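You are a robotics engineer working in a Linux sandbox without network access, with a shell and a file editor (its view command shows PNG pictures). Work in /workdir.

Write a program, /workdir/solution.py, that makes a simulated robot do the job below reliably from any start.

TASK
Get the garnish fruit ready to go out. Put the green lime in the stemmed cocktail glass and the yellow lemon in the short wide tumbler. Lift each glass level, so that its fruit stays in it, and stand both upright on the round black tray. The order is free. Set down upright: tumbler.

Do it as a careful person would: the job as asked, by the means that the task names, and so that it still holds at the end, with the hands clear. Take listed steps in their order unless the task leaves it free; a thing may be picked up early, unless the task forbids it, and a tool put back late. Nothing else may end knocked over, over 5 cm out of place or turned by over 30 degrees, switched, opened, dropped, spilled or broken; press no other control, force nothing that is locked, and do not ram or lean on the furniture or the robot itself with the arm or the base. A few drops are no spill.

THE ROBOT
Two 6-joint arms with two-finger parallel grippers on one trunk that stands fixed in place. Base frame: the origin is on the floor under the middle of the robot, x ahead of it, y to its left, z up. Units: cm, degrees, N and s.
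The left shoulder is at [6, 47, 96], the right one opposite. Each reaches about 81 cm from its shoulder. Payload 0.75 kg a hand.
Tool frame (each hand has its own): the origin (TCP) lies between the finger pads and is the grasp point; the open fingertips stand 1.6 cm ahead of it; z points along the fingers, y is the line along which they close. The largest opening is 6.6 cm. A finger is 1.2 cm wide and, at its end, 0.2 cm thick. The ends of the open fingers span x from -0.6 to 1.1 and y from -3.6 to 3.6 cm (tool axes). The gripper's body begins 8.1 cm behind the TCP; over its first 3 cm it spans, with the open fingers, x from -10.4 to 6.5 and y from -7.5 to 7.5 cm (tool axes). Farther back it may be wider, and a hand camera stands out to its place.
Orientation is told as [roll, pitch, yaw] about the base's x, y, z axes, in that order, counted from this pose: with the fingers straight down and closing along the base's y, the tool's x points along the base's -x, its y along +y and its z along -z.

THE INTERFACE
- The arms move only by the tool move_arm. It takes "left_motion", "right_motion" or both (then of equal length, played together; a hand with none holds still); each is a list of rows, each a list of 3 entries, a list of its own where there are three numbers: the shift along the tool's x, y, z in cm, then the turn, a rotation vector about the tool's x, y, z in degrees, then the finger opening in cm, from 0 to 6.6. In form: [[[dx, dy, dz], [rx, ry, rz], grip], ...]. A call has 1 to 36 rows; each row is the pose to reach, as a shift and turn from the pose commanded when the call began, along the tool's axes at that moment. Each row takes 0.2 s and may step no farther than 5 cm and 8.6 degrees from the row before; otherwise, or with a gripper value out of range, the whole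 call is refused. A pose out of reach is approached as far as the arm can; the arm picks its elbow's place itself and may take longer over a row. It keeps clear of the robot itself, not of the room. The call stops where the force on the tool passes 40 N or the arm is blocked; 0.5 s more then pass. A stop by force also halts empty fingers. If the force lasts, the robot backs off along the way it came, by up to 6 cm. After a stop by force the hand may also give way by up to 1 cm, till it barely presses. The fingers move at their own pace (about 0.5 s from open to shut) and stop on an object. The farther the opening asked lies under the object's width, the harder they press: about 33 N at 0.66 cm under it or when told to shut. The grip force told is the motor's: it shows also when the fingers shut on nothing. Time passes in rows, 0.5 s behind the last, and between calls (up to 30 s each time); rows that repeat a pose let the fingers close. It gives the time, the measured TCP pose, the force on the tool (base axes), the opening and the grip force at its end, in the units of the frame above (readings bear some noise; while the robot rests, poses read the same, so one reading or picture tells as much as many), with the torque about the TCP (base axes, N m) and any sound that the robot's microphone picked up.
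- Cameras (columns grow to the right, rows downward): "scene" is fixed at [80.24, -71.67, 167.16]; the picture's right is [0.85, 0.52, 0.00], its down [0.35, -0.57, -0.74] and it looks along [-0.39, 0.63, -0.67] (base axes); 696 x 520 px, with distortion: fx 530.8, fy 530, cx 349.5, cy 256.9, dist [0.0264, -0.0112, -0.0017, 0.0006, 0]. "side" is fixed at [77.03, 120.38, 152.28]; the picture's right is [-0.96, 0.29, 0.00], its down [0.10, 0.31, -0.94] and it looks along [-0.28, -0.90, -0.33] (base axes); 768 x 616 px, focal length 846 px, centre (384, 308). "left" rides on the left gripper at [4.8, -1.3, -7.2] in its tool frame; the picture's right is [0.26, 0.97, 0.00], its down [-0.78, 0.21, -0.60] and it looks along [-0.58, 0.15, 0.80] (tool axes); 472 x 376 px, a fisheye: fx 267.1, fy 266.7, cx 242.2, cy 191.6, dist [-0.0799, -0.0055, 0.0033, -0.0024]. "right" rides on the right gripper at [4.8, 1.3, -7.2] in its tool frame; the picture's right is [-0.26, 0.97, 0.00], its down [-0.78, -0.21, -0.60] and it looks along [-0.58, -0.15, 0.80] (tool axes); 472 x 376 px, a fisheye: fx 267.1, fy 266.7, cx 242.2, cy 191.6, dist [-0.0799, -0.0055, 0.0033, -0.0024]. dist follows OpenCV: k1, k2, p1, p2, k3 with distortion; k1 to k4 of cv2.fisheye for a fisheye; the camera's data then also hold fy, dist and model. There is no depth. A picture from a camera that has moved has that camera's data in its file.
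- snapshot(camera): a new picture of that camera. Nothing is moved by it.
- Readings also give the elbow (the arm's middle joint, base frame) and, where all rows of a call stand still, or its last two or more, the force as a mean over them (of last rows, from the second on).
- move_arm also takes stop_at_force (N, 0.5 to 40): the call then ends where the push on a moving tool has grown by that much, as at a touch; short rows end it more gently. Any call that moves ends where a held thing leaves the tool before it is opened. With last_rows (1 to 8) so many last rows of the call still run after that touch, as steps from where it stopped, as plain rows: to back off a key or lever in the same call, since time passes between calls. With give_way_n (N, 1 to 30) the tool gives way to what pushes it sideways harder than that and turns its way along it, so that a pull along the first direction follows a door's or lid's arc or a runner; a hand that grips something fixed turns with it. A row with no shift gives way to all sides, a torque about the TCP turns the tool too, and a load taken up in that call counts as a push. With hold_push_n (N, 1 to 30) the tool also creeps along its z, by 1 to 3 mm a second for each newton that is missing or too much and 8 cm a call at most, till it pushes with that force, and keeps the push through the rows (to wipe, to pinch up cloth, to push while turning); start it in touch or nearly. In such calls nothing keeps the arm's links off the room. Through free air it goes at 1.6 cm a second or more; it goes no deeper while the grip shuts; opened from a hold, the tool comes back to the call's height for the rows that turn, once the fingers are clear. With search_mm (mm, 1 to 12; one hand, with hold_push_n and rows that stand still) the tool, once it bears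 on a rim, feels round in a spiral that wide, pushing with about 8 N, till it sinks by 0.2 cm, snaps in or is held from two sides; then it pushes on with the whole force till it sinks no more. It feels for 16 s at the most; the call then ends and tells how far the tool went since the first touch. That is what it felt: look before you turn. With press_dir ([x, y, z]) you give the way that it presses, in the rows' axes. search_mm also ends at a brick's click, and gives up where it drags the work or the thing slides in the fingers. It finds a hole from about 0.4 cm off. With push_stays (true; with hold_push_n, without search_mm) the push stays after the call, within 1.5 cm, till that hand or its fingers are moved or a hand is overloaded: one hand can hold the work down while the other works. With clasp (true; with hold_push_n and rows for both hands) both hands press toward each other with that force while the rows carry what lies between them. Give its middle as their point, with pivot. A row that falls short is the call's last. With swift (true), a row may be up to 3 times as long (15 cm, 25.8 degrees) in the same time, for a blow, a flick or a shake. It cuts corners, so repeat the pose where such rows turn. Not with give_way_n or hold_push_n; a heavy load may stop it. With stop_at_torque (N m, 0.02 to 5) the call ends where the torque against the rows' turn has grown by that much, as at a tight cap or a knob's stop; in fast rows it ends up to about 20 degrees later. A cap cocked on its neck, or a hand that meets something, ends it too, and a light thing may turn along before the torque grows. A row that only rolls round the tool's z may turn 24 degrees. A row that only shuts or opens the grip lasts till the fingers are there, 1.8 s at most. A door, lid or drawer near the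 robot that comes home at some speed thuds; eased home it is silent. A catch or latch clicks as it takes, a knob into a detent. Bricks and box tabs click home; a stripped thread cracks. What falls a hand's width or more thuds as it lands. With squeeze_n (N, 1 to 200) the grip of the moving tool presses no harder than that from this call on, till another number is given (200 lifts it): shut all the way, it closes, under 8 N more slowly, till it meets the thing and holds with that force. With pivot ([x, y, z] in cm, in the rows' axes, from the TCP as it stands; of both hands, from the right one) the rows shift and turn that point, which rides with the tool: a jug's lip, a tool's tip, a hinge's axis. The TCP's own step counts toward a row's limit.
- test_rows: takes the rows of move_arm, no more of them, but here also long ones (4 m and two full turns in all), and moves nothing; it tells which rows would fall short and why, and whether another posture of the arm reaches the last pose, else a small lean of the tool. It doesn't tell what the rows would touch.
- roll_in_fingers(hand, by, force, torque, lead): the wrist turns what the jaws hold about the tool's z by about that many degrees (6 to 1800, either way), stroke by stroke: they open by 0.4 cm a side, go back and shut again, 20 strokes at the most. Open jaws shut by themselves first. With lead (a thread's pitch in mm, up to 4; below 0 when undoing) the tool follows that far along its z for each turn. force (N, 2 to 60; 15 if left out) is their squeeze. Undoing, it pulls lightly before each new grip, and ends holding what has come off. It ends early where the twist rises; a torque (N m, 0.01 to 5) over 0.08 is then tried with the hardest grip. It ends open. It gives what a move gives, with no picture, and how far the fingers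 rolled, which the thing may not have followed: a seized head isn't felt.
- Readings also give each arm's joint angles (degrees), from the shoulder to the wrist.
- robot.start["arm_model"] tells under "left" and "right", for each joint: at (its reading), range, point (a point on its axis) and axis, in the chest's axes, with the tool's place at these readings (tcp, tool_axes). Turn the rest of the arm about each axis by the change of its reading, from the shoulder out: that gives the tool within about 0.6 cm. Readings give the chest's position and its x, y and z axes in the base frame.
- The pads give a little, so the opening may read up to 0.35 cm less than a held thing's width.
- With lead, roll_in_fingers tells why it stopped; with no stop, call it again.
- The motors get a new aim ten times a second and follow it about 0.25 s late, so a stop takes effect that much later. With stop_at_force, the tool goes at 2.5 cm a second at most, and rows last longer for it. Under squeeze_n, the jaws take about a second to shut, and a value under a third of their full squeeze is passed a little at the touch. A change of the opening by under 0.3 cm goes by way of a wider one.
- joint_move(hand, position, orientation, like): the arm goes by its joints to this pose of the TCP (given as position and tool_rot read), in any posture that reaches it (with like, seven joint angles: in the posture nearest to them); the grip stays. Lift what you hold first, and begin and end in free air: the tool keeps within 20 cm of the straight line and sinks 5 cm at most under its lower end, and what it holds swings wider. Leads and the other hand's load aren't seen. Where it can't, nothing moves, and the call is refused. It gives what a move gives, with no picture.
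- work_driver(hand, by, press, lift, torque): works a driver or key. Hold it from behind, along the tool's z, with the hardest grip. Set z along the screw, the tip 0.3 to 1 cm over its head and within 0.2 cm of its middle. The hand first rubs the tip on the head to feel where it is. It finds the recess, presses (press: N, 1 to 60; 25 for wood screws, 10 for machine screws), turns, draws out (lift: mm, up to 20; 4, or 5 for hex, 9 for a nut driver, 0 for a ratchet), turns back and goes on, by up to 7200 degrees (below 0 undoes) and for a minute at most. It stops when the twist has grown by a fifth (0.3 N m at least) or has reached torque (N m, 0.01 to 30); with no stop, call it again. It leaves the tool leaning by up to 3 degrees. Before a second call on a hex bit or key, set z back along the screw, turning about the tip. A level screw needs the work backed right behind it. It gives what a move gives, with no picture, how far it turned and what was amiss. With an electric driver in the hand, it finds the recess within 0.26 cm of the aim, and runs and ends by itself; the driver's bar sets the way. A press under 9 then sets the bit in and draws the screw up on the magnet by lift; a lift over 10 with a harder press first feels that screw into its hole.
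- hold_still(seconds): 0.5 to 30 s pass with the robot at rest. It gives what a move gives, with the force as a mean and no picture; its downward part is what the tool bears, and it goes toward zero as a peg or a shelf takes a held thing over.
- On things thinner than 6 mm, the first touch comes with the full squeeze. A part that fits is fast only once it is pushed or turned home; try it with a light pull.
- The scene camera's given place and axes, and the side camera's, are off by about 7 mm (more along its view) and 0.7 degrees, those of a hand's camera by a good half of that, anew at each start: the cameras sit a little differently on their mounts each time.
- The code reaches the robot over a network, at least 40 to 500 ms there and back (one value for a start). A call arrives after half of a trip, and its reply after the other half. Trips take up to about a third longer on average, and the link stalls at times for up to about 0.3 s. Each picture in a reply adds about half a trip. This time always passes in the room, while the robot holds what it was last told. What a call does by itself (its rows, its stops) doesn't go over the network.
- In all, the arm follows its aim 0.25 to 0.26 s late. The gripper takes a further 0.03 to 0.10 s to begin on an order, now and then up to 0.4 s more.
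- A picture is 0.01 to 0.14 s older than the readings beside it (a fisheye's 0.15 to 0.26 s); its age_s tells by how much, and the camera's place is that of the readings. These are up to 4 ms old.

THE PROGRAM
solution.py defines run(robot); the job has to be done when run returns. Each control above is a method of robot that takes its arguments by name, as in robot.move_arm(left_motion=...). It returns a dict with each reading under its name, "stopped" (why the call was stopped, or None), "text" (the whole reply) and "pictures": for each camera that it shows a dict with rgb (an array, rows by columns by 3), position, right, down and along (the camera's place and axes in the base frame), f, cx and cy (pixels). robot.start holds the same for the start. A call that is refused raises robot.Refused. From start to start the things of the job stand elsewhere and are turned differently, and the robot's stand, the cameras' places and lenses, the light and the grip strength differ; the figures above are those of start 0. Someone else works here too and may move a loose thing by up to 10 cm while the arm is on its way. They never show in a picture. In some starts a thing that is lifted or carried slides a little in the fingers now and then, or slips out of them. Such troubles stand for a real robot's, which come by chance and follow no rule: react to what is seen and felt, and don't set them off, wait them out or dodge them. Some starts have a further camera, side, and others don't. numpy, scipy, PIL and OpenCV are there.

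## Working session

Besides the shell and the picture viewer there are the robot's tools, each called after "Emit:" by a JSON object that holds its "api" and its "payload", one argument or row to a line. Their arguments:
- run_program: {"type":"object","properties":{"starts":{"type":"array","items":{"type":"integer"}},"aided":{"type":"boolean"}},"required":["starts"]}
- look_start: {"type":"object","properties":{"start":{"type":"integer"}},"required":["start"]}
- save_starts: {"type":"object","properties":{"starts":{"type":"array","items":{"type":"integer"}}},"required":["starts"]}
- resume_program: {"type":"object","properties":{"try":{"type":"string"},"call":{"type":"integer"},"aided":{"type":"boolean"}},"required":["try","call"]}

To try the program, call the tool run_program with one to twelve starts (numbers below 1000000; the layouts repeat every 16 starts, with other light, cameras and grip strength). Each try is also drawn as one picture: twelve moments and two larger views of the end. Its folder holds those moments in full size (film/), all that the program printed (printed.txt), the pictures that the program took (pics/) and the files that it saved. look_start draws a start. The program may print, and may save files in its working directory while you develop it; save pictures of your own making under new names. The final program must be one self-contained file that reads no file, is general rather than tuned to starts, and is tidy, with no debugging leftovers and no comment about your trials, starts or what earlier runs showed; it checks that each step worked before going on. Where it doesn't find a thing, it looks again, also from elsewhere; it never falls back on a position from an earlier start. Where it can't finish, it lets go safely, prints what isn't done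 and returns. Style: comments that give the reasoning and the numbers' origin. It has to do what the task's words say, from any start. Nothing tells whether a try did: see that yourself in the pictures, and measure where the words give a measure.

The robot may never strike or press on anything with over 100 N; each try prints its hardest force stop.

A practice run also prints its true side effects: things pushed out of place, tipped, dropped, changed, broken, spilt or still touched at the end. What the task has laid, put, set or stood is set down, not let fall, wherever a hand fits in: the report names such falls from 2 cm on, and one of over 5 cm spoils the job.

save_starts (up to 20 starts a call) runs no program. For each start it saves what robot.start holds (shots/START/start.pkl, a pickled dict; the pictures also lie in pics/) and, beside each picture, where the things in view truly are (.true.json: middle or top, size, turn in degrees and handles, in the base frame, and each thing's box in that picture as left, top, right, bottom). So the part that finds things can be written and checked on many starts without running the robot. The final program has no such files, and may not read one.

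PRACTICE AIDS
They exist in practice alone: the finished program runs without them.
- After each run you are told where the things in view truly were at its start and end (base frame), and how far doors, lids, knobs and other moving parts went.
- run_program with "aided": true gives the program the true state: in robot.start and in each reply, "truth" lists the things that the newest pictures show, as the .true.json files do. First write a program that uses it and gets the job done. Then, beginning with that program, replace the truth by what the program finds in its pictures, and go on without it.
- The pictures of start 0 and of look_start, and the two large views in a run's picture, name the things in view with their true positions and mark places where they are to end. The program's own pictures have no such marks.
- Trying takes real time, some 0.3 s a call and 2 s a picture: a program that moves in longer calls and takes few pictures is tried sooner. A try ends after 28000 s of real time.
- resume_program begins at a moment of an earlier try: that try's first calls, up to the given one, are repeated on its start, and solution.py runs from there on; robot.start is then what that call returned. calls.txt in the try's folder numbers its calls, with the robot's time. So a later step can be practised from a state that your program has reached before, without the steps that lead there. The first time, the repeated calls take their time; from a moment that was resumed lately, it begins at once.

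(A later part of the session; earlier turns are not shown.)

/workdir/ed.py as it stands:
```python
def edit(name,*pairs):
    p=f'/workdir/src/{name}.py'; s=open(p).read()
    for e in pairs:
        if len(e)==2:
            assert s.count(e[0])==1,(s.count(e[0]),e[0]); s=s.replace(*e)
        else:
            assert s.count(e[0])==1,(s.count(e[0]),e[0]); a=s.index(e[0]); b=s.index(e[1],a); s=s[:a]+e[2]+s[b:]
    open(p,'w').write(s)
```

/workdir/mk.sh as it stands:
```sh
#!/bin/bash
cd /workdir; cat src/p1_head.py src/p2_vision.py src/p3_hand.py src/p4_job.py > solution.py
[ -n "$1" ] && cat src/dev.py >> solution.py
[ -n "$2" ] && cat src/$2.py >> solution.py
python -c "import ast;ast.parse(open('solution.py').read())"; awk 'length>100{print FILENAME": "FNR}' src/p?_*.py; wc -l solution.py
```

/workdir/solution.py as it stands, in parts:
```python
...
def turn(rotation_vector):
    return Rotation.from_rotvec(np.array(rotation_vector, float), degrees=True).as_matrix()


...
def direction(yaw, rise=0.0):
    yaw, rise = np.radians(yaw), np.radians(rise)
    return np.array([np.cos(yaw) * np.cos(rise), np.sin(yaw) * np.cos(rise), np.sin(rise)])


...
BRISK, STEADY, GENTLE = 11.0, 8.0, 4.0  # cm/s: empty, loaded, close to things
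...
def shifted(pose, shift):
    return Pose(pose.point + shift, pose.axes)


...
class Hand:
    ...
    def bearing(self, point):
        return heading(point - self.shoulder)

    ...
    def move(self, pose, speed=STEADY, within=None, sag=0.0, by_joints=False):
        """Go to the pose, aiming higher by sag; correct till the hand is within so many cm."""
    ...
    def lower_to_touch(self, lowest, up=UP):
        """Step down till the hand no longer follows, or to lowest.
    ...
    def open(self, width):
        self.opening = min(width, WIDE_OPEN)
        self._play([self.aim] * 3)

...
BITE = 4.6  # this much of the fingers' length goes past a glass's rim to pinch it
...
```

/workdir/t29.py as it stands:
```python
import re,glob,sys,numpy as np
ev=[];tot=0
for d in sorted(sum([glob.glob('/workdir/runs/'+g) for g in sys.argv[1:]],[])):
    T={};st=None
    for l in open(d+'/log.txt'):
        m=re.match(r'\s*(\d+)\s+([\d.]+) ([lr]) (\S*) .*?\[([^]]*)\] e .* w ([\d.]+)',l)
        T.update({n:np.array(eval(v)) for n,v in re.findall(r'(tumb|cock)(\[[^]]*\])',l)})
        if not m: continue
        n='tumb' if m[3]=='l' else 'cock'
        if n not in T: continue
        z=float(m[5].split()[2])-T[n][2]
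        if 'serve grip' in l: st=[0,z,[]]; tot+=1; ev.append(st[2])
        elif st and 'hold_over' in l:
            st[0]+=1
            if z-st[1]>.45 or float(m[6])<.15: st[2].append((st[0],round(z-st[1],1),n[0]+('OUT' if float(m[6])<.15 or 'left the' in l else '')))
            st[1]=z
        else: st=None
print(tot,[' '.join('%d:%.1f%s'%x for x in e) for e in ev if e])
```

Emit:
{"api": "run_program", "payload": {
  "starts": [2000,106,2001,6],
  "aided": true
}}

```text
start 2000: the program ran to its end; ended at 742 s after 586 calls; force stops 0; side effects: none; picture: runs/041_start2000/film.png
truly, at the start (base frame, cm): lime middle [48.1, -21.9, 92.3], turned 10.0 degrees; cocktail glass middle [64.2, -32.6, 97.0], turned 32.0 degrees; lemon middle [53.8, 31.3, 92.8], turned -168.0 degrees; tumbler middle [66.7, 25.4, 94.6], turned 123.0 degrees; round tray middle [56.0, 0.0, 91.3], turned -90.0 degrees; plastic cup middle [50.0, 66.0, 94.4], turned -90.0 degrees; sponge middle [47.0, -66.0, 91.6]; plastic cup middle [46.0, 76.0, 94.4], turned 60.0 degrees; plastic cup middle [61.0, 66.0, 94.4], turned 10.0 degrees; plastic cup middle [57.0, 75.0, 94.4], turned -40.0 degrees
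truly, at the end (base frame, cm): lime middle [64.1, -32.1, 101.7], turned -158.0 degrees; cocktail glass middle [64.0, -32.7, 97.0], turned 38.0 degrees; lemon middle [53.8, 31.3, 92.8], turned -168.0 degrees; tumbler middle [66.7, 25.4, 94.6], turned 123.0 degrees; round tray middle [56.0, 0.0, 91.3], turned -90.0 degrees; sponge middle [47.0, -66.0, 91.6]; plastic cup middle [50.0, 66.0, 94.4], turned -90.0 degrees; plastic cup middle [46.0, 76.0, 94.4], turned 60.0 degrees; plastic cup middle [61.0, 66.0, 94.4], turned 10.0 degrees; plastic cup middle [57.0, 75.0, 94.4], turned -40.0 degrees
truly, parts that move: lane two send button slides from 0 (shut) to 2 (open) mm: -0 at the start, -0 to -0 on the way, -0 at the end; lane three send button slides from 0 (shut) to 2 (open) mm: -0 at the start, -0 to -0 on the way, -0 at the end; lane five send button slides from 0 (shut) to 2 (open) mm: -0 at the start, -0 to -0 on the way, -0 at the end; lane four send button slides from 0 (shut) to 2 (open) mm: -0 at the start, -0 to -0 on the way, -0 at the end; lane six send button slides from 0 (shut) to 2 (open) mm: -0 at the start, -0 to -0 on the way, -0 at the end
742s C 3.2 w0.7:0.5/5 3.0 w0.6:0.0/1 3.3 w0.7:0.7/6 3.2 w0.7:0.2/1 3.3 w0.8:0.9/7MOVED1.2 3.0 w0.6:0.2/2 3.2 w0.7:0.3/4 3.2 w0.7:0.1/1 3.1 w0.6:0.0/1 3.1 w0.6:0.3/3 3.3 w0.7:0.2/2 3.1 w0.6:0.1/0 3.2 w0.7:0.1/1 3.3 w0.7:0.1/0 3.2 w0.7:0.1/2 3.1 w0.6:0.1/1

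start 106: the program ran to its end; ended at 371 s after 287 calls; force stops 0; side effects: cocktail glass tipped; cocktail glass was let fall 3 cm into its place; picture: runs/041_start106/film.png
truly, at the start (base frame, cm): lime middle [45.0, -27.3, 92.3], turned 132.0 degrees; cocktail glass middle [60.8, -35.6, 97.0], turned 58.0 degrees; lemon middle [44.9, 24.4, 92.8], turned 109.0 degrees; tumbler middle [61.5, 26.7, 94.6], turned -158.0 degrees; round tray middle [56.0, 0.0, 91.3], turned -90.0 degrees; sponge middle [47.0, -66.0, 91.6]; plastic cup middle [50.0, 66.0, 94.4], turned -90.0 degrees; plastic cup middle [46.0, 76.0, 94.4], turned 60.0 degrees; plastic cup middle [61.0, 66.0, 94.4], turned 10.0 degrees; plastic cup middle [57.0, 75.0, 94.4], turned -40.0 degrees
truly, at the end (base frame, cm): lime middle [70.5, -67.3, 92.1], turned 11.0 degrees; cocktail glass middle [57.2, -40.1, 94.4], turned 38.0 degrees; lemon middle [44.9, 24.4, 92.8], turned 109.0 degrees; tumbler middle [61.5, 26.7, 94.6], turned -158.0 degrees; round tray middle [56.0, 0.0, 91.3], turned -90.0 degrees; plastic cup middle [50.0, 66.0, 94.4], turned -90.0 degrees; sponge middle [47.0, -66.0, 91.6]; plastic cup middle [46.0, 76.0, 94.4], turned 60.0 degrees; plastic cup middle [61.0, 66.0, 94.4], turned 10.0 degrees; plastic cup middle [57.0, 75.0, 94.4], turned -40.0 degrees
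truly, parts that move: lane two send button slides from 0 (shut) to 2 (open) mm: -0 at the start, -0 to -0 on the way, -0 at the end; lane three send button slides from 0 (shut) to 2 (open) mm: -0 at the start, -0 to -0 on the way, -0 at the end; lane five send button slides from 0 (shut) to 2 (open) mm: -0 at the start, -0 to -0 on the way, -0 at the end; lane four send button slides from 0 (shut) to 2 (open) mm: -0 at the start, -0 to -0 on the way, -0 at the end; lane six send button slides from 0 (shut) to 2 (open) mm: -0 at the start, -0 to -0 on the way, -0 at the end
371s C 3.3 w0.6:0.2/2 3.3 w0.6:0.1/1 3.3 w0.6:0.6/5 BLOCK 3.6 w0.7:0.3/3 3.2 w0.6:0.1/2 3.2 w0.6:0.2/3 3.2 w0.6 OUT TIPPED

start 2001: the program ran to its end; ended at 734 s after 631 calls; force stops 0; side effects: none; picture: runs/041_start2001/film.png
truly, at the start (base frame, cm): lime middle [46.0, -32.0, 92.3], turned -112.0 degrees; cocktail glass middle [56.9, -26.2, 97.0], turned -164.0 degrees; lemon middle [37.4, 28.9, 92.8], turned -125.0 degrees; tumbler middle [62.1, 28.0, 94.6], turned -86.0 degrees; round tray middle [48.2, 3.6, 91.2], turned -87.0 degrees; sponge middle [42.0, -61.0, 91.6]; plastic cup middle [45.0, 71.0, 94.4], turned -90.0 degrees; plastic cup middle [56.0, 71.0, 94.4], turned 10.0 degrees; plastic cup middle [41.0, 81.0, 94.4], turned 60.0 degrees
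truly, at the end (base frame, cm): lime middle [56.8, -26.3, 101.5], turned 37.0 degrees; cocktail glass middle [56.5, -26.2, 97.0], turned -157.0 degrees; lemon middle [37.4, 28.9, 92.8], turned -125.0 degrees; tumbler middle [62.1, 28.0, 94.6], turned -86.0 degrees; round tray middle [48.2, 3.6, 91.2], turned -87.0 degrees; sponge middle [42.0, -61.0, 91.6]; plastic cup middle [45.0, 71.0, 94.4], turned -90.0 degrees; plastic cup middle [56.0, 71.0, 94.4], turned 10.0 degrees; plastic cup middle [41.0, 81.0, 94.4], turned 60.0 degrees
truly, parts that move: lane two send button slides from 0 (shut) to 2 (open) mm: -0 at the start, -0 to -0 on the way, -0 at the end; lane three send button slides from 0 (shut) to 2 (open) mm: -0 at the start, -0 to -0 on the way, -0 at the end; lane five send button slides from 0 (shut) to 2 (open) mm: -0 at the start, -0 to -0 on the way, -0 at the end; lane four send button slides from 0 (shut) to 2 (open) mm: -0 at the start, -0 to -0 on the way, -0 at the end; lane six send button slides from 0 (shut) to 2 (open) mm: -0 at the start, -0 to -0 on the way, -0 at the end
734s C 3.5 w0.6:0.3/2 3.7 w0.6:1.2/5 3.8 w0.7:0.1/0 3.7 w0.6:0.3/3 3.6 w0.6:0.1/1 3.8 w0.7:0.3/4 3.6 w0.6:0.2/1 3.6 w0.6:0.1/2 3.6 w0.6:0.1/0 3.6 w0.6:0.1/2 3.6 w0.6:0.1/1 3.6 w0.6:0.1/2 3.5 w0.6:0.1/1 3.6 w0.6:0.2/2 3.9 w0.7:0.0/1 3.7 w0.6:0.2/1

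start 6: the program ran to its end; ended at 790 s after 530 calls; force stops 0; side effects: none; picture: runs/041_start6/film.png
truly, at the start (base frame, cm): lime middle [34.5, -31.6, 92.3], turned 120.0 degrees; cocktail glass middle [46.6, -31.4, 97.0], turned -57.0 degrees; lemon middle [35.7, 33.5, 92.8], turned -144.0 degrees; tumbler middle [41.2, 19.5, 94.6], turned 61.0 degrees; round tray middle [41.0, -5.0, 91.3], turned -90.0 degrees; plastic cup middle [35.0, 61.0, 94.4], turned -90.0 degrees; plastic cup middle [46.0, 61.0, 94.4], turned 10.0 degrees; plastic cup middle [31.0, 71.0, 94.4], turned 60.0 degrees; plastic cup middle [42.0, 70.0, 94.4], turned -40.0 degrees; sponge middle [32.0, -71.0, 91.6]; lane five send button middle [57.9, -39.4, 90.2], slid to -0.0 (shut 0.0, open 0.2); lane one send button middle [60.0, 53.7, 90.2], slid to -0.0 (shut 0.0, open 0.2); lane two send button middle [57.1, 30.2, 90.2], slid to -0.0 (shut 0.0, open 0.2); tall glass middle [35.0, 84.0, 97.5], turned -90.0 degrees; lane six send button middle [61.3, -62.7, 90.2], slid to -0.0 (shut 0.0, open 0.2)
truly, at the end (base frame, cm): lime middle [46.6, -30.7, 101.7], turned -172.0 degrees; cocktail glass middle [46.3, -30.7, 97.0], turned -55.0 degrees; lemon middle [35.7, 33.5, 92.8], turned -144.0 degrees; tumbler middle [41.2, 19.5, 94.6], turned 61.0 degrees; round tray middle [41.0, -5.0, 91.3], turned -90.0 degrees; plastic cup middle [35.0, 61.0, 94.4], turned -90.0 degrees; plastic cup middle [46.0, 61.0, 94.4], turned 10.0 degrees; plastic cup middle [31.0, 71.0, 94.4], turned 60.0 degrees; sponge middle [32.0, -71.0, 91.6]; plastic cup middle [42.0, 70.0, 94.4], turned -40.0 degrees; lane five send button middle [57.9, -39.4, 90.2], slid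 to -0.0 (shut 0.0, open 0.2); lane one send button middle [60.0, 53.7, 90.2], slid to -0.0 (shut 0.0, open 0.2); lane two send button middle [57.1, 30.2, 90.2], slid to -0.0 (shut 0.0, open 0.2); tall glass middle [35.0, 84.0, 97.5], turned -90.0 degrees; lane six send button middle [61.3, -62.7, 90.2], slid to -0.0 (shut 0.0, open 0.2)
truly, parts that move: lane five send button slides from 0 (shut) to 2 (open) mm: -0 at the start, -0 to -0 on the way, -0 at the end; lane one send button slides from 0 (shut) to 2 (open) mm: -0 at the start, -0 to -0 on the way, -0 at the end; lane two send button slides from 0 (shut) to 2 (open) mm: -0 at the start, -0 to -0 on the way, -0 at the end; lane six send button slides from 0 (shut) to 2 (open) mm: -0 at the start, -0 to -0 on the way, -0 at the end; lane three send button slides from 0 (shut) to 2 (open) mm: -0 at the start, -0 to -0 on the way, -0 at the end; lane four send button slides from 0 (shut) to 2 (open) mm: -0 at the start, -0 to -0 on the way, -0 at the end
790s C 3.5 w0.7:0.3/5MOVED0.8 3.7 w0.6:0.1/2 BLOCK 3.9 w0.6:0.2/3 BLOCK 3.7 w0.6:0.1/2 3.5 w0.7:0.2/4 3.7 w0.6:0.1/2 BLOCK 3.7 w0.6:0.1/2 3.4 w0.7:0.1/3 BLOCK 3.4 w0.7:0.2/3MOVED0.7 3.9 w0.7:0.2/3 BLOCK 3.7 w0.6:0.1/2
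```

```bash
cd /workdir && n=$(grep -n "serve grip" runs/041_start106/log.txt | tail -1 | cut -d: -f1); sed -n "$n,\$p" runs/041_start106/log.txt | grep -v " P[0-9]" | sed 's/ q \[[^]]*\]//' | cut -c1-210 | head -9; python t29.py '037*' '038*' '039*' | tr ',' '\n' | grep c | tr -d "\n'" ; echo; python t29.py '041*'; grep -l "r serve.*left the" runs/03[3-9]*/log.txt; grep -B3 "r serve.*left the" runs/03[3-9]*/log.txt | sed 's/ q \[[^]]*\]//; s/lime\[[^]]*\]//' | cut -c10-190
```

```text
278 357.5 r serve grip 5 [ 57.8 -32.3 102.3] e [-0.3  0.2  0.2] F6 w 0.59 lime[60.3, -36.1, 101.7, 1] cock[60.3, -36.0, 97.1, 1] 
281 360.0 r serve/hold_over  7 [ 57.6 -32.1 106.1] e [-0.2  0.1 -0.1] F10 w 0.44 lime[59.8, -35.3, 104.8, 120] cock[61.5, -36.2, 100.4, 8] 
282 361.6 r serve/hold_over  5 [ 54.9 -35.6 107.2] e [-0.2  0.3  0. ] F17 w 1.07 lime[58.7, -39.1, 101.2, 40] cock[55.8, -35.5, 97.7, 37] 
283 362.7 r serve/hold_over  4 [ 55.3 -35.2 107.2] e [-2.5 -3.1  0.2] F16 w 0.0 lime[69.6, -66.0, 92.2, 151] cock[57.2, -40.1, 94.4, 83] stopped in row 3 (right hand): the held thing left the tool; the commande
284 363.9 r serve open 3 [ 55.2 -35.4 107.3] e [-0.1 -0.2  0.1] F13 w 1.81 lime[70.5, -67.3, 92.1, 129] 
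285 366.8 r serve  11 [ 51.1 -35.3 115.7] e [-0.7 -0.4  1.3] F8 w 1.81  
287 370.6 r clear_hands  15 [ 29.3 -47.4 116.3] e [-0.8 -0.4  0.5] F10 w 1.81  
287 370.6 PRINT C 3.3 w0.6:0.2/2 3.3 w0.6:0.1/1 3.3 w0.6:0.6/5 BLOCK 3.6 w0.7:0.3/3 3.2 w0.6:0.1/2 3.2 w0.6:0.2/3 3.2 w0.6 OUT TIPPED
309 [1:0.5c 1:0.5c 1:0.9c 1:0.6c 1:0.7c 1:0.6c 1:1.1c 1:0.5c 3:1.6c 1:2.2c 1:0.5c 1:0.5c 1:0.8c 1:0.5c 1:0.5c 1:0.5c 1:0.6c 1:0.5c 1:0.6c 1:0.7c 1:0.7c 1:0.7c 1:0.7c 1:0.6c 1:0.5c 1:0.9c 1:0.6c 1:0.7c 1:1.1c 1:0.6c 1:0.5c 1:0.5c 1:0.6c 1:0.5c 1:0.7c 1:0.5c]
50 ['1:0.5c 2:3.8c 3:3.3cOUT', '1:0.5c', '1:0.5c']
runs/035_start106/log.txt
start106/log.txt-733 908.9 r serve grip 5 [ 58.  -32.8 101.8] e [ 0.1 -0.1  0.2] F7 w 0.67  cock[60.4, -36.1, 97.0, 0] 
start106/log.txt-734 908.9    P100 hand lime err [-0.11 -0.38 -0.34] yaw -80 rise 41/7 mis 0.009
start106/log.txt-736 911.3 r serve/hold_over  7 [ 58.1 -32.8 105.8] e [ 0.1 -0.1  0. ] F8 w 0.78  cock[62.3, -35.8, 97.2, 3] 
start106/log.txt:737 912.5 r serve/hold_over  4 [ 57.4 -33.4 106.5] e [ 2.1  2.5 -0. ] F16 w 0.0  cock[62.3, -36.0, 97.0, 0] stopped in row 3 (right hand): the held thing left the t
```

```bash
cd /workdir && ./mk.sh && sed -n '/    def wall_grasp/,/^class Load/p' solution.py && grep -n "pinch" src/p2_vision.py && python -m pyflakes solution.py 2>&1 | head
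```

```text
1466 solution.py
    def wall_grasp(self, foot, way, depth=None):
        """The fingers astride the glass's wall, their tips so deep below the rim, or all the way.

        way: the hand's swing off the arm's line, its tilt, and the glass's side (1 is left).
        """
        (swing, tilt, side), (radius, lean) = way, self.glass.pinch
        # Tilted fingers span more of the round wall, so they jam sooner; their edges taper by 11.
        deepest = self.bite * np.cos(np.radians(tilt + 11))
        yaw = self.hand.bearing(foot) + swing
        leaning = turn(-lean * self.bite / BITE * side * direction(yaw))  # steeper near the rim
        axes = leaning @ tool_axes(yaw, tilt)
        rim = foot + radius * direction(yaw + 90 * side) + self.glass.height * UP
        # The middle of the fingers' part below the rim is where they touch the round wall.
        half = (deepest if depth is None else depth) / 2
        in_fingers = [0.4, 0, 1.6 - half / np.cos(np.radians(tilt))]
        return Pose(rim - half * leaning @ UP - axes @ in_fingers, axes)

    def way_for(self, foot):
        """The steepest way to pinch the glass that reaches both its place and the tray."""
        hand, spot = self.hand, self.bar.spot_for(self.hand, self.glass)
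        options = [(abs(swing) / 30 + (tilt - 15) / 8 + 2 * (side != self.side * hand.outward),
                    (swing, tilt, side))
                   for swing, tilt, side in product((-30, 0, 30), range(15, 56, 4), (-1, 1))]
        return hand.choose(options, lambda way: [shifted(self.wall_grasp(place, way), rise * UP)
                                                 for place in (foot, spot) for rise in (0, 7)],
                           self.bar.obstacles(but=self.glass))

    def serve(self):
        """Pinch the glass's wall, carry it to the tray and let go."""
        hand, glass = self.hand, self.glass

        def viewing(foot):
            axes = self.wall_grasp(foot, self.way_for(foot)).axes
            return hand.facing(foot + 0.65 * glass.height * UP, axes, (10 + glass.height) * AHEAD)

        def hovering(_, foot):
            hand.opening = 2.4  # a centimetre to spare on either side of the wall
            return self.wall_grasp(foot, self.way_for(foot), depth=-1.3)

        _, foot = self.close_in(viewing, hovering, trust=0.25)  # the fingers hide much of it
        way = self.way_for(foot)
        grasp, astride, at_rim = (self.wall_grasp(foot, way, depth) for depth in (None, 1, 0))
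        up_the_wall = at_rim.point - astride.point
        self.side = -self.side  # should this fail, the fruit may be leaning on that wall
        try:
            hand.move(astride, GENTLE, within=0.3)
            hand.open(self.slide_in)  # close along the wall, the inner finger slips past the fruit
            hand.lower_to_touch(grasp.point[2] + 0.15, up_the_wall)
            if hand.height > grasp.point[2] + 1:
                self.bite = max(0.9 * self.bite, 0.6 * BITE)  # less will have to do
                raise Setback(f"the fingers do not get down the wall of the {glass.name}")
            if not 0.15 < hand.grip(FULL_SQUEEZE) < 1.4:  # on a curved wall they stop at about 0.5
                raise Setback(f"the fingers missed the wall of the {glass.name}")
            Load(self, way).deliver()
        finally:
            hand.open(self.let_go)
            hand.move(shifted(hand.pose, 7.5 * up_the_wall), GENTLE)


class Load:
211:    pinch: the radius at which the fingers pass its rim, and the lean of the wall below.
216:    def __init__(self, name, rings, walls, solid, pinch, seat, least_match):
217:        self.name, self.solid, self.pinch, self.seat = name, solid, pinch, seat
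310:    solid=[(4.0, 0.0, 9.2)], pinch=(3.8, 3), seat=4.8, least_match=0.26)
318:    pinch=(5.2, 21), seat=11.8, least_match=0.38)
python3.13: No module named pyflakes
```

```bash
cd /workdir && python - <<'E'
from ed import edit
edit('p4_job',
("""        # Tilted fingers span more of the round wall, so they jam sooner; their edges taper by 11.
        deepest = self.bite * np.cos(np.radians(tilt + 11))
        yaw = self.hand.bearing(foot) + swing
        leaning = turn(-lean * self.bite / BITE * side * direction(yaw))  # steeper near the rim
""","""        deepest = self.bite * np.cos(np.radians(tilt + 11))  # the fingers taper by 11 degrees
        lean *= self.bite / BITE  # nearer the rim, the wall is more upright
        yaw = self.hand.bearing(foot) + swing
        leaning = turn(-lean * side * direction(yaw))
"""),
("BITE = 4.6  # this much of the fingers' length goes past a glass's rim to pinch it",
 "BITE = 4.6  # so much of the fingers' length goes past a glass's rim; more jams on the round wall"),
("hand.lower_to_touch(grasp.point[2] + 0.15, up_the_wall)","hand.lower_to_touch(grasp.point[2] + 0.15, up_the_wall)  # to within half a step"),
("hand.move(shifted(hand.pose, 7.5 * up_the_wall), GENTLE)","hand.move(shifted(hand.pose, (BITE + 3) * up_the_wall), GENTLE)"))
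edit('p3_hand',('"""Step down till the hand no longer follows, or to lowest.','"""Step down, against the direction up, till the hand no longer follows, or to lowest.'))
E
./mk.sh && cp solution.py old/final_v3.py && grep -c "truth\|pickle\|open('" solution.py
```

```text
1466 solution.py
0
```

Emit:
{"api": "run_program", "payload": {
  "starts": [3004,3005,3006,3007,3008,3009,3010,3011,3012,3013]
}}

```text
start 3004: the program ran to its end; ended at 328 s after 204 calls; force stops 0; side effects: none; picture: runs/042_start3004/film.png
truly, at the start (base frame, cm): lime middle [33.3, -18.3, 92.3], turned 75.0 degrees; cocktail glass middle [49.5, -31.7, 97.0], turned 61.0 degrees; lemon middle [28.2, 39.7, 92.8], turned 66.0 degrees; tumbler middle [50.7, 31.3, 94.6], turned 142.0 degrees; round tray middle [41.0, 5.0, 91.3], turned -90.0 degrees; sponge middle [32.0, -61.0, 91.6]; plastic cup middle [35.0, 71.0, 94.4], turned -90.0 degrees; plastic cup middle [46.0, 71.0, 94.4], turned 10.0 degrees; lane two send button middle [57.1, 40.2, 90.2], slid to -0.0 (shut 0.0, open 0.2); plastic cup middle [31.0, 81.0, 94.4], turned 60.0 degrees; lane six send button middle [61.3, -52.7, 90.2], slid to -0.0 (shut 0.0, open 0.2); plastic cup middle [42.0, 80.0, 94.4], turned -40.0 degrees; lane five send button middle [57.9, -29.4, 90.2], slid to -0.0 (shut 0.0, open 0.2); coaster middle [35.0, -82.0, 91.5], turned -76.0 degrees; lane one send button middle [60.0, 63.7, 90.2], slid to -0.0 (shut 0.0, open 0.2); coaster middle [35.0, -82.0, 90.9], turned -83.0 degrees
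truly, at the end (base frame, cm): lime middle [38.5, -3.0, 102.1], turned 54.0 degrees; cocktail glass middle [38.2, -3.5, 97.4], turned 95.0 degrees; lemon middle [37.0, 12.1, 94.8], turned 131.0 degrees; tumbler middle [37.0, 12.0, 95.0], turned 115.0 degrees; round tray middle [41.0, 5.0, 91.3], turned -90.0 degrees; sponge middle [32.0, -61.0, 91.6]; plastic cup middle [35.0, 71.0, 94.4], turned -90.0 degrees; plastic cup middle [46.0, 71.0, 94.4], turned 10.0 degrees; lane two send button middle [57.1, 40.2, 90.2], slid to -0.0 (shut 0.0, open 0.2); lane six send button middle [61.3, -52.7, 90.2], slid to -0.0 (shut 0.0, open 0.2); plastic cup middle [31.0, 81.0, 94.4], turned 60.0 degrees; lane five send button middle [57.9, -29.4, 90.2], slid to -0.0 (shut 0.0, open 0.2); plastic cup middle [42.0, 80.0, 94.4], turned -40.0 degrees; coaster middle [35.0, -82.0, 91.5], turned -76.0 degrees; coaster middle [35.0, -82.0, 90.9], turned -83.0 degrees; coaster middle [35.0, -82.0, 90.3], turned -90.0 degrees
truly, parts that move: lane two send button slides from 0 (shut) to 2 (open) mm: -0 at the start, -0 to -0 on the way, -0 at the end; lane six send button slides from 0 (shut) to 2 (open) mm: -0 at the start, -0 to -0 on the way, -0 at the end; lane five send button slides from 0 (shut) to 2 (open) mm: -0 at the start, -0 to -0 on the way, -0 at the end; lane one send button slides from 0 (shut) to 2 (open) mm: -0 at the start, -0 to -0 on the way, -0 at the end; lane three send button slides from 0 (shut) to 2 (open) mm: -0 at the start, -0 to -0 on the way, -0 at the end; lane four send button slides from 0 (shut) to 2 (open) mm: -0 at the start, -0 to -0 on the way, -0 at the end
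Done: the tumbler stands on the tray with the lemon in it.
Done: the cocktail glass stands on the tray with the lime in it.

start 3005: the program ran to its end; ended at 251 s after 208 calls; force stops 0; side effects: none; picture: runs/042_start3005/film.png
truly, at the start (base frame, cm): lime middle [46.0, -23.1, 92.3], turned -29.0 degrees; cocktail glass middle [60.3, -29.2, 97.0], turned -157.0 degrees; lemon middle [45.3, 33.5, 92.8], turned -39.0 degrees; tumbler middle [60.1, 37.2, 94.6], turned -167.0 degrees; round tray middle [51.0, 5.0, 91.3], turned -90.0 degrees; sponge middle [42.0, -61.0, 91.6]; plastic cup middle [45.0, 71.0, 94.4], turned -90.0 degrees; plastic cup middle [56.0, 71.0, 94.4], turned 10.0 degrees; plastic cup middle [41.0, 81.0, 94.4], turned 60.0 degrees
truly, at the end (base frame, cm): lime middle [48.2, -2.6, 102.2], turned -136.0 degrees; cocktail glass middle [47.6, -2.7, 97.4], turned -127.0 degrees; lemon middle [47.0, 12.2, 95.8], turned -146.0 degrees; tumbler middle [46.6, 12.5, 95.0], turned 160.0 degrees; round tray middle [51.0, 5.0, 91.3], turned -90.0 degrees; sponge middle [42.0, -61.0, 91.6]; plastic cup middle [45.0, 71.0, 94.4], turned -90.0 degrees; plastic cup middle [56.0, 71.0, 94.4], turned 10.0 degrees; plastic cup middle [41.0, 81.0, 94.4], turned 60.0 degrees
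truly, parts that move: lane two send button slides from 0 (shut) to 2 (open) mm: -0 at the start, -0 to -0 on the way, -0 at the end; lane three send button slides from 0 (shut) to 2 (open) mm: -0 at the start, -0 to -0 on the way, -0 at the end; lane five send button slides from 0 (shut) to 2 (open) mm: -0 at the start, -0 to -0 on the way, -0 at the end; lane four send button slides from 0 (shut) to 2 (open) mm: -0 at the start, -0 to -0 on the way, -0 at the end; lane one send button slides from 0 (shut) to 2 (open) mm: -0 at the start, -0 to -0 on the way, -0 at the end; lane six send button slides from 0 (shut) to 2 (open) mm: -0 at the start, -0 to -0 on the way, -0 at the end
Done: the tumbler stands on the tray with the lemon in it.
Done: the cocktail glass stands on the tray with the lime in it.

start 3006: the program ran to its end; ended at 234 s after 200 calls; force stops 0; side effects: none; picture: runs/042_start3006/film.png
truly, at the start (base frame, cm): lime middle [37.8, -32.2, 92.3], turned 0.0 degrees; cocktail glass middle [56.0, -31.7, 97.0], turned 159.0 degrees; lemon middle [39.1, 22.8, 92.8], turned -115.0 degrees; tumbler middle [51.6, 20.8, 94.6], turned 176.0 degrees; round tray middle [46.0, -5.0, 91.3], turned -90.0 degrees; plastic cup middle [40.0, 61.0, 94.4], turned -90.0 degrees; plastic cup middle [36.0, 71.0, 94.4], turned 60.0 degrees; plastic cup middle [51.0, 61.0, 94.4], turned 10.0 degrees; sponge middle [37.0, -71.0, 91.6]; plastic cup middle [47.0, 70.0, 94.4], turned -40.0 degrees; lane five send button middle [62.9, -39.4, 90.2], slid to -0.0 (shut 0.0, open 0.2); tall glass middle [40.0, 84.0, 97.5], turned -90.0 degrees; lane one send button middle [65.0, 53.7, 90.2], slid to -0.0 (shut 0.0, open 0.2); lane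 two send button middle [62.1, 30.2, 90.2], slid to -0.0 (shut 0.0, open 0.2)
truly, at the end (base frame, cm): lime middle [42.6, -13.0, 102.1], turned 32.0 degrees; cocktail glass middle [42.3, -13.4, 97.4], turned 179.0 degrees; lemon middle [43.0, 3.4, 94.7], turned 107.0 degrees; tumbler middle [43.0, 3.4, 95.0], turned 160.0 degrees; round tray middle [46.0, -5.0, 91.3], turned -90.0 degrees; plastic cup middle [40.0, 61.0, 94.4], turned -90.0 degrees; plastic cup middle [36.0, 71.0, 94.4], turned 60.0 degrees; plastic cup middle [51.0, 61.0, 94.4], turned 10.0 degrees; sponge middle [37.0, -71.0, 91.6]; plastic cup middle [47.0, 70.0, 94.4], turned -40.0 degrees; lane five send button middle [62.9, -39.4, 90.2], slid to -0.0 (shut 0.0, open 0.2); tall glass middle [40.0, 84.0, 97.5], turned -90.0 degrees; lane one send button middle [65.0, 53.7, 90.2], slid to -0.0 (shut 0.0, open 0.2); lane two send button middle [62.1, 30.2, 90.2], slid to -0.0 (shut 0.0, open 0.2)
truly, parts that move: lane five send button slides from 0 (shut) to 2 (open) mm: -0 at the start, -0 to -0 on the way, -0 at the end; lane one send button slides from 0 (shut) to 2 (open) mm: -0 at the start, -0 to -0 on the way, -0 at the end; lane two send button slides from 0 (shut) to 2 (open) mm: -0 at the start, -0 to -0 on the way, -0 at the end; lane three send button slides from 0 (shut) to 2 (open) mm: -0 at the start, -0 to -0 on the way, -0 at the end; lane four send button slides from 0 (shut) to 2 (open) mm: -0 at the start, -0 to -0 on the way, -0 at the end; lane six send button slides from 0 (shut) to 2 (open) mm: -0 at the start, -0 to -0 on the way, -0 at the end
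Done: the tumbler stands on the tray with the lemon in it.
Done: the cocktail glass stands on the tray with the lime in it.

start 3007: the program ran to its end; ended at 245 s after 219 calls; force stops 0; side effects: none; picture: runs/042_start3007/film.png
truly, at the start (base frame, cm): lime middle [33.3, -28.8, 92.3], turned -10.0 degrees; cocktail glass middle [55.2, -24.6, 97.0], turned 70.0 degrees; lemon middle [37.5, 29.8, 92.8], turned 96.0 degrees; tumbler middle [53.3, 38.9, 94.6], turned -35.0 degrees; round tray middle [46.0, 5.0, 91.3], turned -90.0 degrees; sponge middle [37.0, -61.0, 91.6]; plastic cup middle [40.0, 71.0, 94.4], turned -90.0 degrees; plastic cup middle [51.0, 71.0, 94.4], turned 10.0 degrees; plastic cup middle [36.0, 81.0, 94.4], turned 60.0 degrees; lane two send button middle [62.1, 40.2, 90.2], slid to -0.0 (shut 0.0, open 0.2); plastic cup middle [47.0, 80.0, 94.4], turned -40.0 degrees; coaster middle [40.0, -82.0, 91.5], turned -76.0 degrees; coaster middle [40.0, -82.0, 90.9], turned -83.0 degrees; coaster middle [40.0, -82.0, 90.3], turned -90.0 degrees; lane six send button middle [66.3, -52.7, 90.2], slid to -0.0 (shut 0.0, open 0.2)
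truly, at the end (base frame, cm): lime middle [44.0, -5.1, 102.0], turned 47.0 degrees; cocktail glass middle [43.7, -5.0, 97.4], turned 93.0 degrees; lemon middle [41.8, 12.4, 94.9], turned 120.0 degrees; tumbler middle [41.9, 12.4, 95.0], turned -68.0 degrees; round tray middle [46.0, 5.0, 91.3], turned -90.0 degrees; sponge middle [37.0, -61.0, 91.6]; plastic cup middle [40.0, 71.0, 94.4], turned -90.0 degrees; plastic cup middle [51.0, 71.0, 94.4], turned 10.0 degrees; plastic cup middle [36.0, 81.0, 94.4], turned 60.0 degrees; lane two send button middle [62.1, 40.2, 90.2], slid to -0.0 (shut 0.0, open 0.2); plastic cup middle [47.0, 80.0, 94.4], turned -40.0 degrees; coaster middle [40.0, -82.0, 91.5], turned -76.0 degrees; coaster middle [40.0, -82.0, 90.9], turned -83.0 degrees; coaster middle [40.0, -82.0, 90.3], turned -90.0 degrees; lane six send button middle [66.3, -52.7, 90.2], slid to -0.0 (shut 0.0, open 0.2)
truly, parts that move: lane two send button slides from 0 (shut) to 2 (open) mm: -0 at the start, -0 to -0 on the way, -0 at the end; lane six send button slides from 0 (shut) to 2 (open) mm: -0 at the start, -0 to -0 on the way, -0 at the end; lane three send button slides from 0 (shut) to 2 (open) mm: -0 at the start, -0 to -0 on the way, -0 at the end; lane one send button slides from 0 (shut) to 2 (open) mm: -0 at the start, -0 to -0 on the way, -0 at the end; lane five send button slides from 0 (shut) to 2 (open) mm: -0 at the start, -0 to -0 on the way, -0 at the end; lane four send button slides from 0 (shut) to 2 (open) mm: -0 at the start, -0 to -0 on the way, -0 at the end
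Done: the tumbler stands on the tray with the lemon in it.
Done: the cocktail glass stands on the tray with the lime in it.

start 3008: the program ran to its end; ended at 251 s after 203 calls; force stops 0; side effects: none; picture: runs/042_start3008/film.png
truly, at the start (base frame, cm): lime middle [48.1, -21.9, 92.3], turned 10.0 degrees; cocktail glass middle [64.2, -32.6, 97.0], turned 32.0 degrees; lemon middle [53.8, 31.3, 92.8], turned -168.0 degrees; tumbler middle [66.7, 25.4, 94.6], turned 123.0 degrees; round tray middle [56.0, 0.0, 91.3], turned -90.0 degrees; plastic cup middle [50.0, 66.0, 94.4], turned -90.0 degrees; sponge middle [47.0, -66.0, 91.6]; plastic cup middle [46.0, 76.0, 94.4], turned 60.0 degrees; plastic cup middle [61.0, 66.0, 94.4], turned 10.0 degrees; plastic cup middle [57.0, 75.0, 94.4], turned -40.0 degrees
truly, at the end (base frame, cm): lime middle [53.7, -9.2, 102.2], turned 14.0 degrees; cocktail glass middle [53.1, -9.7, 97.4], turned 52.0 degrees; lemon middle [51.5, 7.0, 94.7], turned 131.0 degrees; tumbler middle [51.5, 6.9, 95.0], turned 100.0 degrees; round tray middle [56.0, 0.0, 91.3], turned -90.0 degrees; sponge middle [47.0, -66.0, 91.6]; plastic cup middle [50.0, 66.0, 94.4], turned -90.0 degrees; plastic cup middle [46.0, 76.0, 94.4], turned 60.0 degrees; plastic cup middle [61.0, 66.0, 94.4], turned 10.0 degrees; plastic cup middle [57.0, 75.0, 94.4], turned -40.0 degrees
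truly, parts that move: lane two send button slides from 0 (shut) to 2 (open) mm: -0 at the start, -0 to -0 on the way, -0 at the end; lane three send button slides from 0 (shut) to 2 (open) mm: -0 at the start, -0 to -0 on the way, -0 at the end; lane five send button slides from 0 (shut) to 2 (open) mm: -0 at the start, -0 to -0 on the way, -0 at the end; lane four send button slides from 0 (shut) to 2 (open) mm: -0 at the start, -0 to -0 on the way, -0 at the end; lane one send button slides from 0 (shut) to 2 (open) mm: -0 at the start, -0 to -0 on the way, -0 at the end; lane six send button slides from 0 (shut) to 2 (open) mm: -0 at the start, -0 to -0 on the way, -0 at the end
Done: the tumbler stands on the tray with the lemon in it.
Done: the cocktail glass stands on the tray with the lime in it.

start 3009: the program ran to its end; ended at 243 s after 211 calls; force stops 0; side effects: none; picture: runs/042_start3009/film.png
truly, at the start (base frame, cm): lime middle [46.0, -32.0, 92.3], turned -112.0 degrees; cocktail glass middle [56.9, -26.2, 97.0], turned -164.0 degrees; lemon middle [37.4, 28.9, 92.8], turned -125.0 degrees; tumbler middle [62.1, 28.0, 94.6], turned -86.0 degrees; round tray middle [48.2, 3.6, 91.2], turned -87.0 degrees; sponge middle [42.0, -61.0, 91.6]; plastic cup middle [45.0, 71.0, 94.4], turned -90.0 degrees; plastic cup middle [56.0, 71.0, 94.4], turned 10.0 degrees; plastic cup middle [41.0, 81.0, 94.4], turned 60.0 degrees
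truly, at the end (base frame, cm): lime middle [45.0, -3.8, 102.2], turned 42.0 degrees; cocktail glass middle [44.1, -4.2, 97.4], turned -140.0 degrees; lemon middle [44.2, 11.1, 94.7], turned 143.0 degrees; tumbler middle [44.1, 11.0, 95.0], turned -109.0 degrees; round tray middle [48.2, 3.6, 91.2], turned -87.0 degrees; sponge middle [42.0, -61.0, 91.6]; plastic cup middle [45.0, 71.0, 94.4], turned -90.0 degrees; plastic cup middle [56.0, 71.0, 94.4], turned 10.0 degrees; plastic cup middle [41.0, 81.0, 94.4], turned 60.0 degrees
truly, parts that move: lane two send button slides from 0 (shut) to 2 (open) mm: -0 at the start, -0 to -0 on the way, -0 at the end; lane three send button slides from 0 (shut) to 2 (open) mm: -0 at the start, -0 to -0 on the way, -0 at the end; lane five send button slides from 0 (shut) to 2 (open) mm: -0 at the start, -0 to -0 on the way, -0 at the end; lane four send button slides from 0 (shut) to 2 (open) mm: -0 at the start, -0 to -0 on the way, -0 at the end; lane one send button slides from 0 (shut) to 2 (open) mm: -0 at the start, -0 to -0 on the way, -0 at the end; lane six send button slides from 0 (shut) to 2 (open) mm: -0 at the start, -0 to -0 on the way, -0 at the end
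Done: the tumbler stands on the tray with the lemon in it.
Done: the cocktail glass stands on the tray with the lime in it.

start 3010: the program ran to its end; ended at 254 s after 209 calls; force stops 0; side effects: none; picture: runs/042_start3010/film.png
truly, at the start (base frame, cm): lime middle [39.9, -25.8, 92.3], turned 13.0 degrees; cocktail glass middle [51.6, -33.9, 97.0], turned -154.0 degrees; lemon middle [43.9, 25.9, 92.8], turned -106.0 degrees; tumbler middle [59.0, 30.5, 94.6], turned -67.0 degrees; round tray middle [43.4, -1.8, 91.2], turned 92.0 degrees; plastic cup middle [45.0, 66.0, 94.4], turned -90.0 degrees; sponge middle [42.0, -66.0, 91.6]; plastic cup middle [41.0, 76.0, 94.4], turned 60.0 degrees; plastic cup middle [56.0, 66.0, 94.4], turned 10.0 degrees; plastic cup middle [52.0, 75.0, 94.4], turned -40.0 degrees
truly, at the end (base frame, cm): lime middle [39.4, -9.4, 102.0], turned 56.0 degrees; cocktail glass middle [39.0, -9.3, 97.4], turned -122.0 degrees; lemon middle [40.0, 5.3, 95.8], turned 148.0 degrees; tumbler middle [39.7, 5.6, 95.0], turned -99.0 degrees; round tray middle [43.4, -1.8, 91.2], turned 92.0 degrees; plastic cup middle [45.0, 66.0, 94.4], turned -90.0 degrees; sponge middle [42.0, -66.0, 91.6]; plastic cup middle [41.0, 76.0, 94.4], turned 60.0 degrees; plastic cup middle [56.0, 66.0, 94.4], turned 10.0 degrees; plastic cup middle [52.0, 75.0, 94.4], turned -40.0 degrees
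truly, parts that move: lane two send button slides from 0 (shut) to 2 (open) mm: -0 at the start, -0 to -0 on the way, -0 at the end; lane three send button slides from 0 (shut) to 2 (open) mm: -0 at the start, -0 to -0 on the way, -0 at the end; lane five send button slides from 0 (shut) to 2 (open) mm: -0 at the start, -0 to -0 on the way, -0 at the end; lane four send button slides from 0 (shut) to 2 (open) mm: -0 at the start, -0 to -0 on the way, -0 at the end; lane one send button slides from 0 (shut) to 2 (open) mm: -0 at the start, -0 to -0 on the way, -0 at the end; lane six send button slides from 0 (shut) to 2 (open) mm: -0 at the start, -0 to -0 on the way, -0 at the end
Done: the tumbler stands on the tray with the lemon in it.
Done: the cocktail glass stands on the tray with the lime in it.

start 3011: the program ran to its end; ended at 237 s after 200 calls; force stops 0; side effects: none; picture: runs/042_start3011/film.png
truly, at the start (base frame, cm): lime middle [39.7, -29.2, 92.3], turned 128.0 degrees; cocktail glass middle [53.1, -27.0, 97.0], turned 173.0 degrees; lemon middle [43.6, 37.2, 92.8], turned -100.0 degrees; tumbler middle [49.5, 26.4, 94.6], turned 162.0 degrees; round tray middle [46.0, 0.0, 91.3], turned -90.0 degrees; plastic cup middle [40.0, 66.0, 94.4], turned -90.0 degrees; sponge middle [37.0, -66.0, 91.6]; plastic cup middle [51.0, 66.0, 94.4], turned 10.0 degrees; plastic cup middle [36.0, 76.0, 94.4], turned 60.0 degrees; plastic cup middle [47.0, 75.0, 94.4], turned -40.0 degrees; lane two send button middle [62.1, 35.2, 90.2], slid to -0.0 (shut 0.0, open 0.2); lane five send button middle [62.9, -34.4, 90.2], slid to -0.0 (shut 0.0, open 0.2); lane one send button middle [65.0, 58.7, 90.2], slid to -0.0 (shut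 0.0, open 0.2)
truly, at the end (base frame, cm): lime middle [42.6, -8.0, 102.1], turned -147.0 degrees; cocktail glass middle [42.9, -8.6, 97.4], turned -165.0 degrees; lemon middle [42.3, 6.8, 95.9], turned -85.0 degrees; tumbler middle [42.2, 7.3, 95.0], turned 140.0 degrees; round tray middle [46.0, 0.0, 91.3], turned -90.0 degrees; sponge middle [37.0, -66.0, 91.6]; lane two send button middle [62.1, 35.2, 90.2], slid to -0.0 (shut 0.0, open 0.2); lane five send button middle [62.9, -34.4, 90.2], slid to -0.0 (shut 0.0, open 0.2)
truly, parts that move: lane two send button slides from 0 (shut) to 2 (open) mm: -0 at the start, -0 to -0 on the way, -0 at the end; lane five send button slides from 0 (shut) to 2 (open) mm: -0 at the start, -0 to -0 on the way, -0 at the end; lane one send button slides from 0 (shut) to 2 (open) mm: -0 at the start, -0 to -0 on the way, -0 at the end; lane three send button slides from 0 (shut) to 2 (open) mm: -0 at the start, -0 to -0 on the way, -0 at the end; lane four send button slides from 0 (shut) to 2 (open) mm: -0 at the start, -0 to -0 on the way, -0 at the end; lane six send button slides from 0 (shut) to 2 (open) mm: -0 at the start, -0 to -0 on the way, -0 at the end
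Done: the tumbler stands on the tray with the lemon in it.
Done: the cocktail glass stands on the tray with the lime in it.

start 3012: the program ran to its end; ended at 292 s after 216 calls; force stops 0; side effects: none; picture: runs/042_start3012/film.png
truly, at the start (base frame, cm): lime middle [38.5, -38.3, 92.3], turned 28.0 degrees; cocktail glass middle [53.7, -37.8, 97.0], turned -18.0 degrees; lemon middle [40.3, 26.5, 92.8], turned -53.0 degrees; tumbler middle [52.6, 17.2, 94.6], turned -44.0 degrees; round tray middle [46.0, -10.0, 91.3], turned -90.0 degrees; plastic cup middle [40.0, 56.0, 94.4], turned -90.0 degrees; plastic cup middle [36.0, 66.0, 94.4], turned 60.0 degrees; plastic cup middle [51.0, 56.0, 94.4], turned 10.0 degrees; plastic cup middle [47.0, 65.0, 94.4], turned -40.0 degrees; sponge middle [37.0, -76.0, 91.6]; tall glass middle [40.0, 79.0, 97.5], turned -90.0 degrees; lane five send button middle [62.9, -44.4, 90.2], slid to -0.0 (shut 0.0, open 0.2); jigger middle [60.0, 68.0, 94.4], turned -90.0 degrees; lid middle [58.0, 80.0, 112.9], turned -70.0 degrees; lane one send button middle [65.0, 48.7, 90.2], slid to -0.0 (shut 0.0, open 0.2)
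truly, at the end (base frame, cm): lime middle [42.9, -20.0, 102.1], turned 56.0 degrees; cocktail glass middle [42.9, -19.8, 97.4], turned 12.0 degrees; lemon middle [43.1, -2.9, 95.9], turned -109.0 degrees; tumbler middle [42.9, -2.5, 95.0], turned -70.0 degrees; round tray middle [46.0, -10.0, 91.3], turned -90.0 degrees; plastic cup middle [40.0, 56.0, 94.4], turned -90.0 degrees; plastic cup middle [36.0, 66.0, 94.4], turned 60.0 degrees; plastic cup middle [51.0, 56.0, 94.4], turned 10.0 degrees; plastic cup middle [47.0, 65.0, 94.4], turned -40.0 degrees; sponge middle [37.0, -76.0, 91.6]; tall glass middle [40.0, 79.0, 97.5], turned -90.0 degrees; lane five send button middle [62.9, -44.4, 90.2], slid to -0.0 (shut 0.0, open 0.2); jigger middle [60.0, 68.0, 94.4], turned -90.0 degrees; lid middle [58.0, 80.0, 112.9], turned -70.0 degrees; lane one send button middle [65.0, 48.7, 90.2], slid to -0.0 (shut 0.0, open 0.2)
truly, parts that move: lane five send button slides from 0 (shut) to 2 (open) mm: -0 at the start, -0 to -0 on the way, -0 at the end; lane one send button slides from 0 (shut) to 2 (open) mm: -0 at the start, -0 to -0 on the way, -0 at the end; lane two send button slides from 0 (shut) to 2 (open) mm: -0 at the start, -0 to -0 on the way, -0 at the end; lane three send button slides from 0 (shut) to 2 (open) mm: -0 at the start, -0 to -0 on the way, -0 at the end; lane four send button slides from 0 (shut) to 2 (open) mm: -0 at the start, -0 to -0 on the way, -0 at the end; lane six send button slides from 0 (shut) to 2 (open) mm: -0 at the start, -0 to -0 on the way, -0 at the end
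Done: the tumbler stands on the tray with the lemon in it.
Done: the cocktail glass stands on the tray with the lime in it.

start 3013: the program ran to its end; ended at 280 s after 234 calls; force stops 0; side effects: none; picture: runs/042_start3013/film.png
truly, at the start (base frame, cm): lime middle [46.5, -37.4, 92.3], turned 6.0 degrees; cocktail glass middle [58.0, -34.9, 97.0], turned -58.0 degrees; lemon middle [52.5, 33.9, 92.8], turned 69.0 degrees; tumbler middle [66.2, 35.1, 94.7], turned 10.0 degrees; round tray middle [51.3, 1.0, 91.2], turned -26.0 degrees; plastic cup middle [50.0, 66.0, 94.4], turned -90.0 degrees; sponge middle [47.0, -66.0, 91.6]; plastic cup middle [46.0, 76.0, 94.4], turned 60.0 degrees; plastic cup middle [61.0, 66.0, 94.4], turned 10.0 degrees; plastic cup middle [57.0, 75.0, 94.4], turned -40.0 degrees
truly, at the end (base frame, cm): lime middle [50.3, -5.0, 102.2], turned -131.0 degrees; cocktail glass middle [49.7, -5.5, 97.4], turned -23.0 degrees; lemon middle [47.6, 8.0, 95.4], turned -133.0 degrees; tumbler middle [47.4, 7.6, 95.0], turned -17.0 degrees; round tray middle [51.3, 1.0, 91.2], turned -26.0 degrees; sponge middle [47.0, -66.0, 91.6]; plastic cup middle [50.0, 66.0, 94.4], turned -90.0 degrees; plastic cup middle [46.0, 76.0, 94.4], turned 60.0 degrees; plastic cup middle [61.0, 66.0, 94.4], turned 10.0 degrees; plastic cup middle [57.0, 75.0, 94.4], turned -40.0 degrees
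truly, parts that move: lane two send button slides from 0 (shut) to 2 (open) mm: -0 at the start, -0 to -0 on the way, -0 at the end; lane three send button slides from 0 (shut) to 2 (open) mm: -0 at the start, -0 to -0 on the way, -0 at the end; lane five send button slides from 0 (shut) to 2 (open) mm: -0 at the start, -0 to -0 on the way, -0 at the end; lane four send button slides from 0 (shut) to 2 (open) mm: -0 at the start, -0 to -0 on the way, -0 at the end; lane one send button slides from 0 (shut) to 2 (open) mm: -0 at the start, -0 to -0 on the way, -0 at the end; shaker lid turns from 0 (shut) to 100 (open) degrees: 100 at the start, 100 to 100 on the way, 100 at the end; lane six send button slides from 0 (shut) to 2 (open) mm: -0 at the start, -0 to -0 on the way, -0 at the end
Done: the tumbler stands on the tray with the lemon in it.
Done: the cocktail glass stands on the tray with the lime in it.
```

```bash
cd /workdir; cmp solution.py old/final_v3.py && echo same
```

```text
same
```

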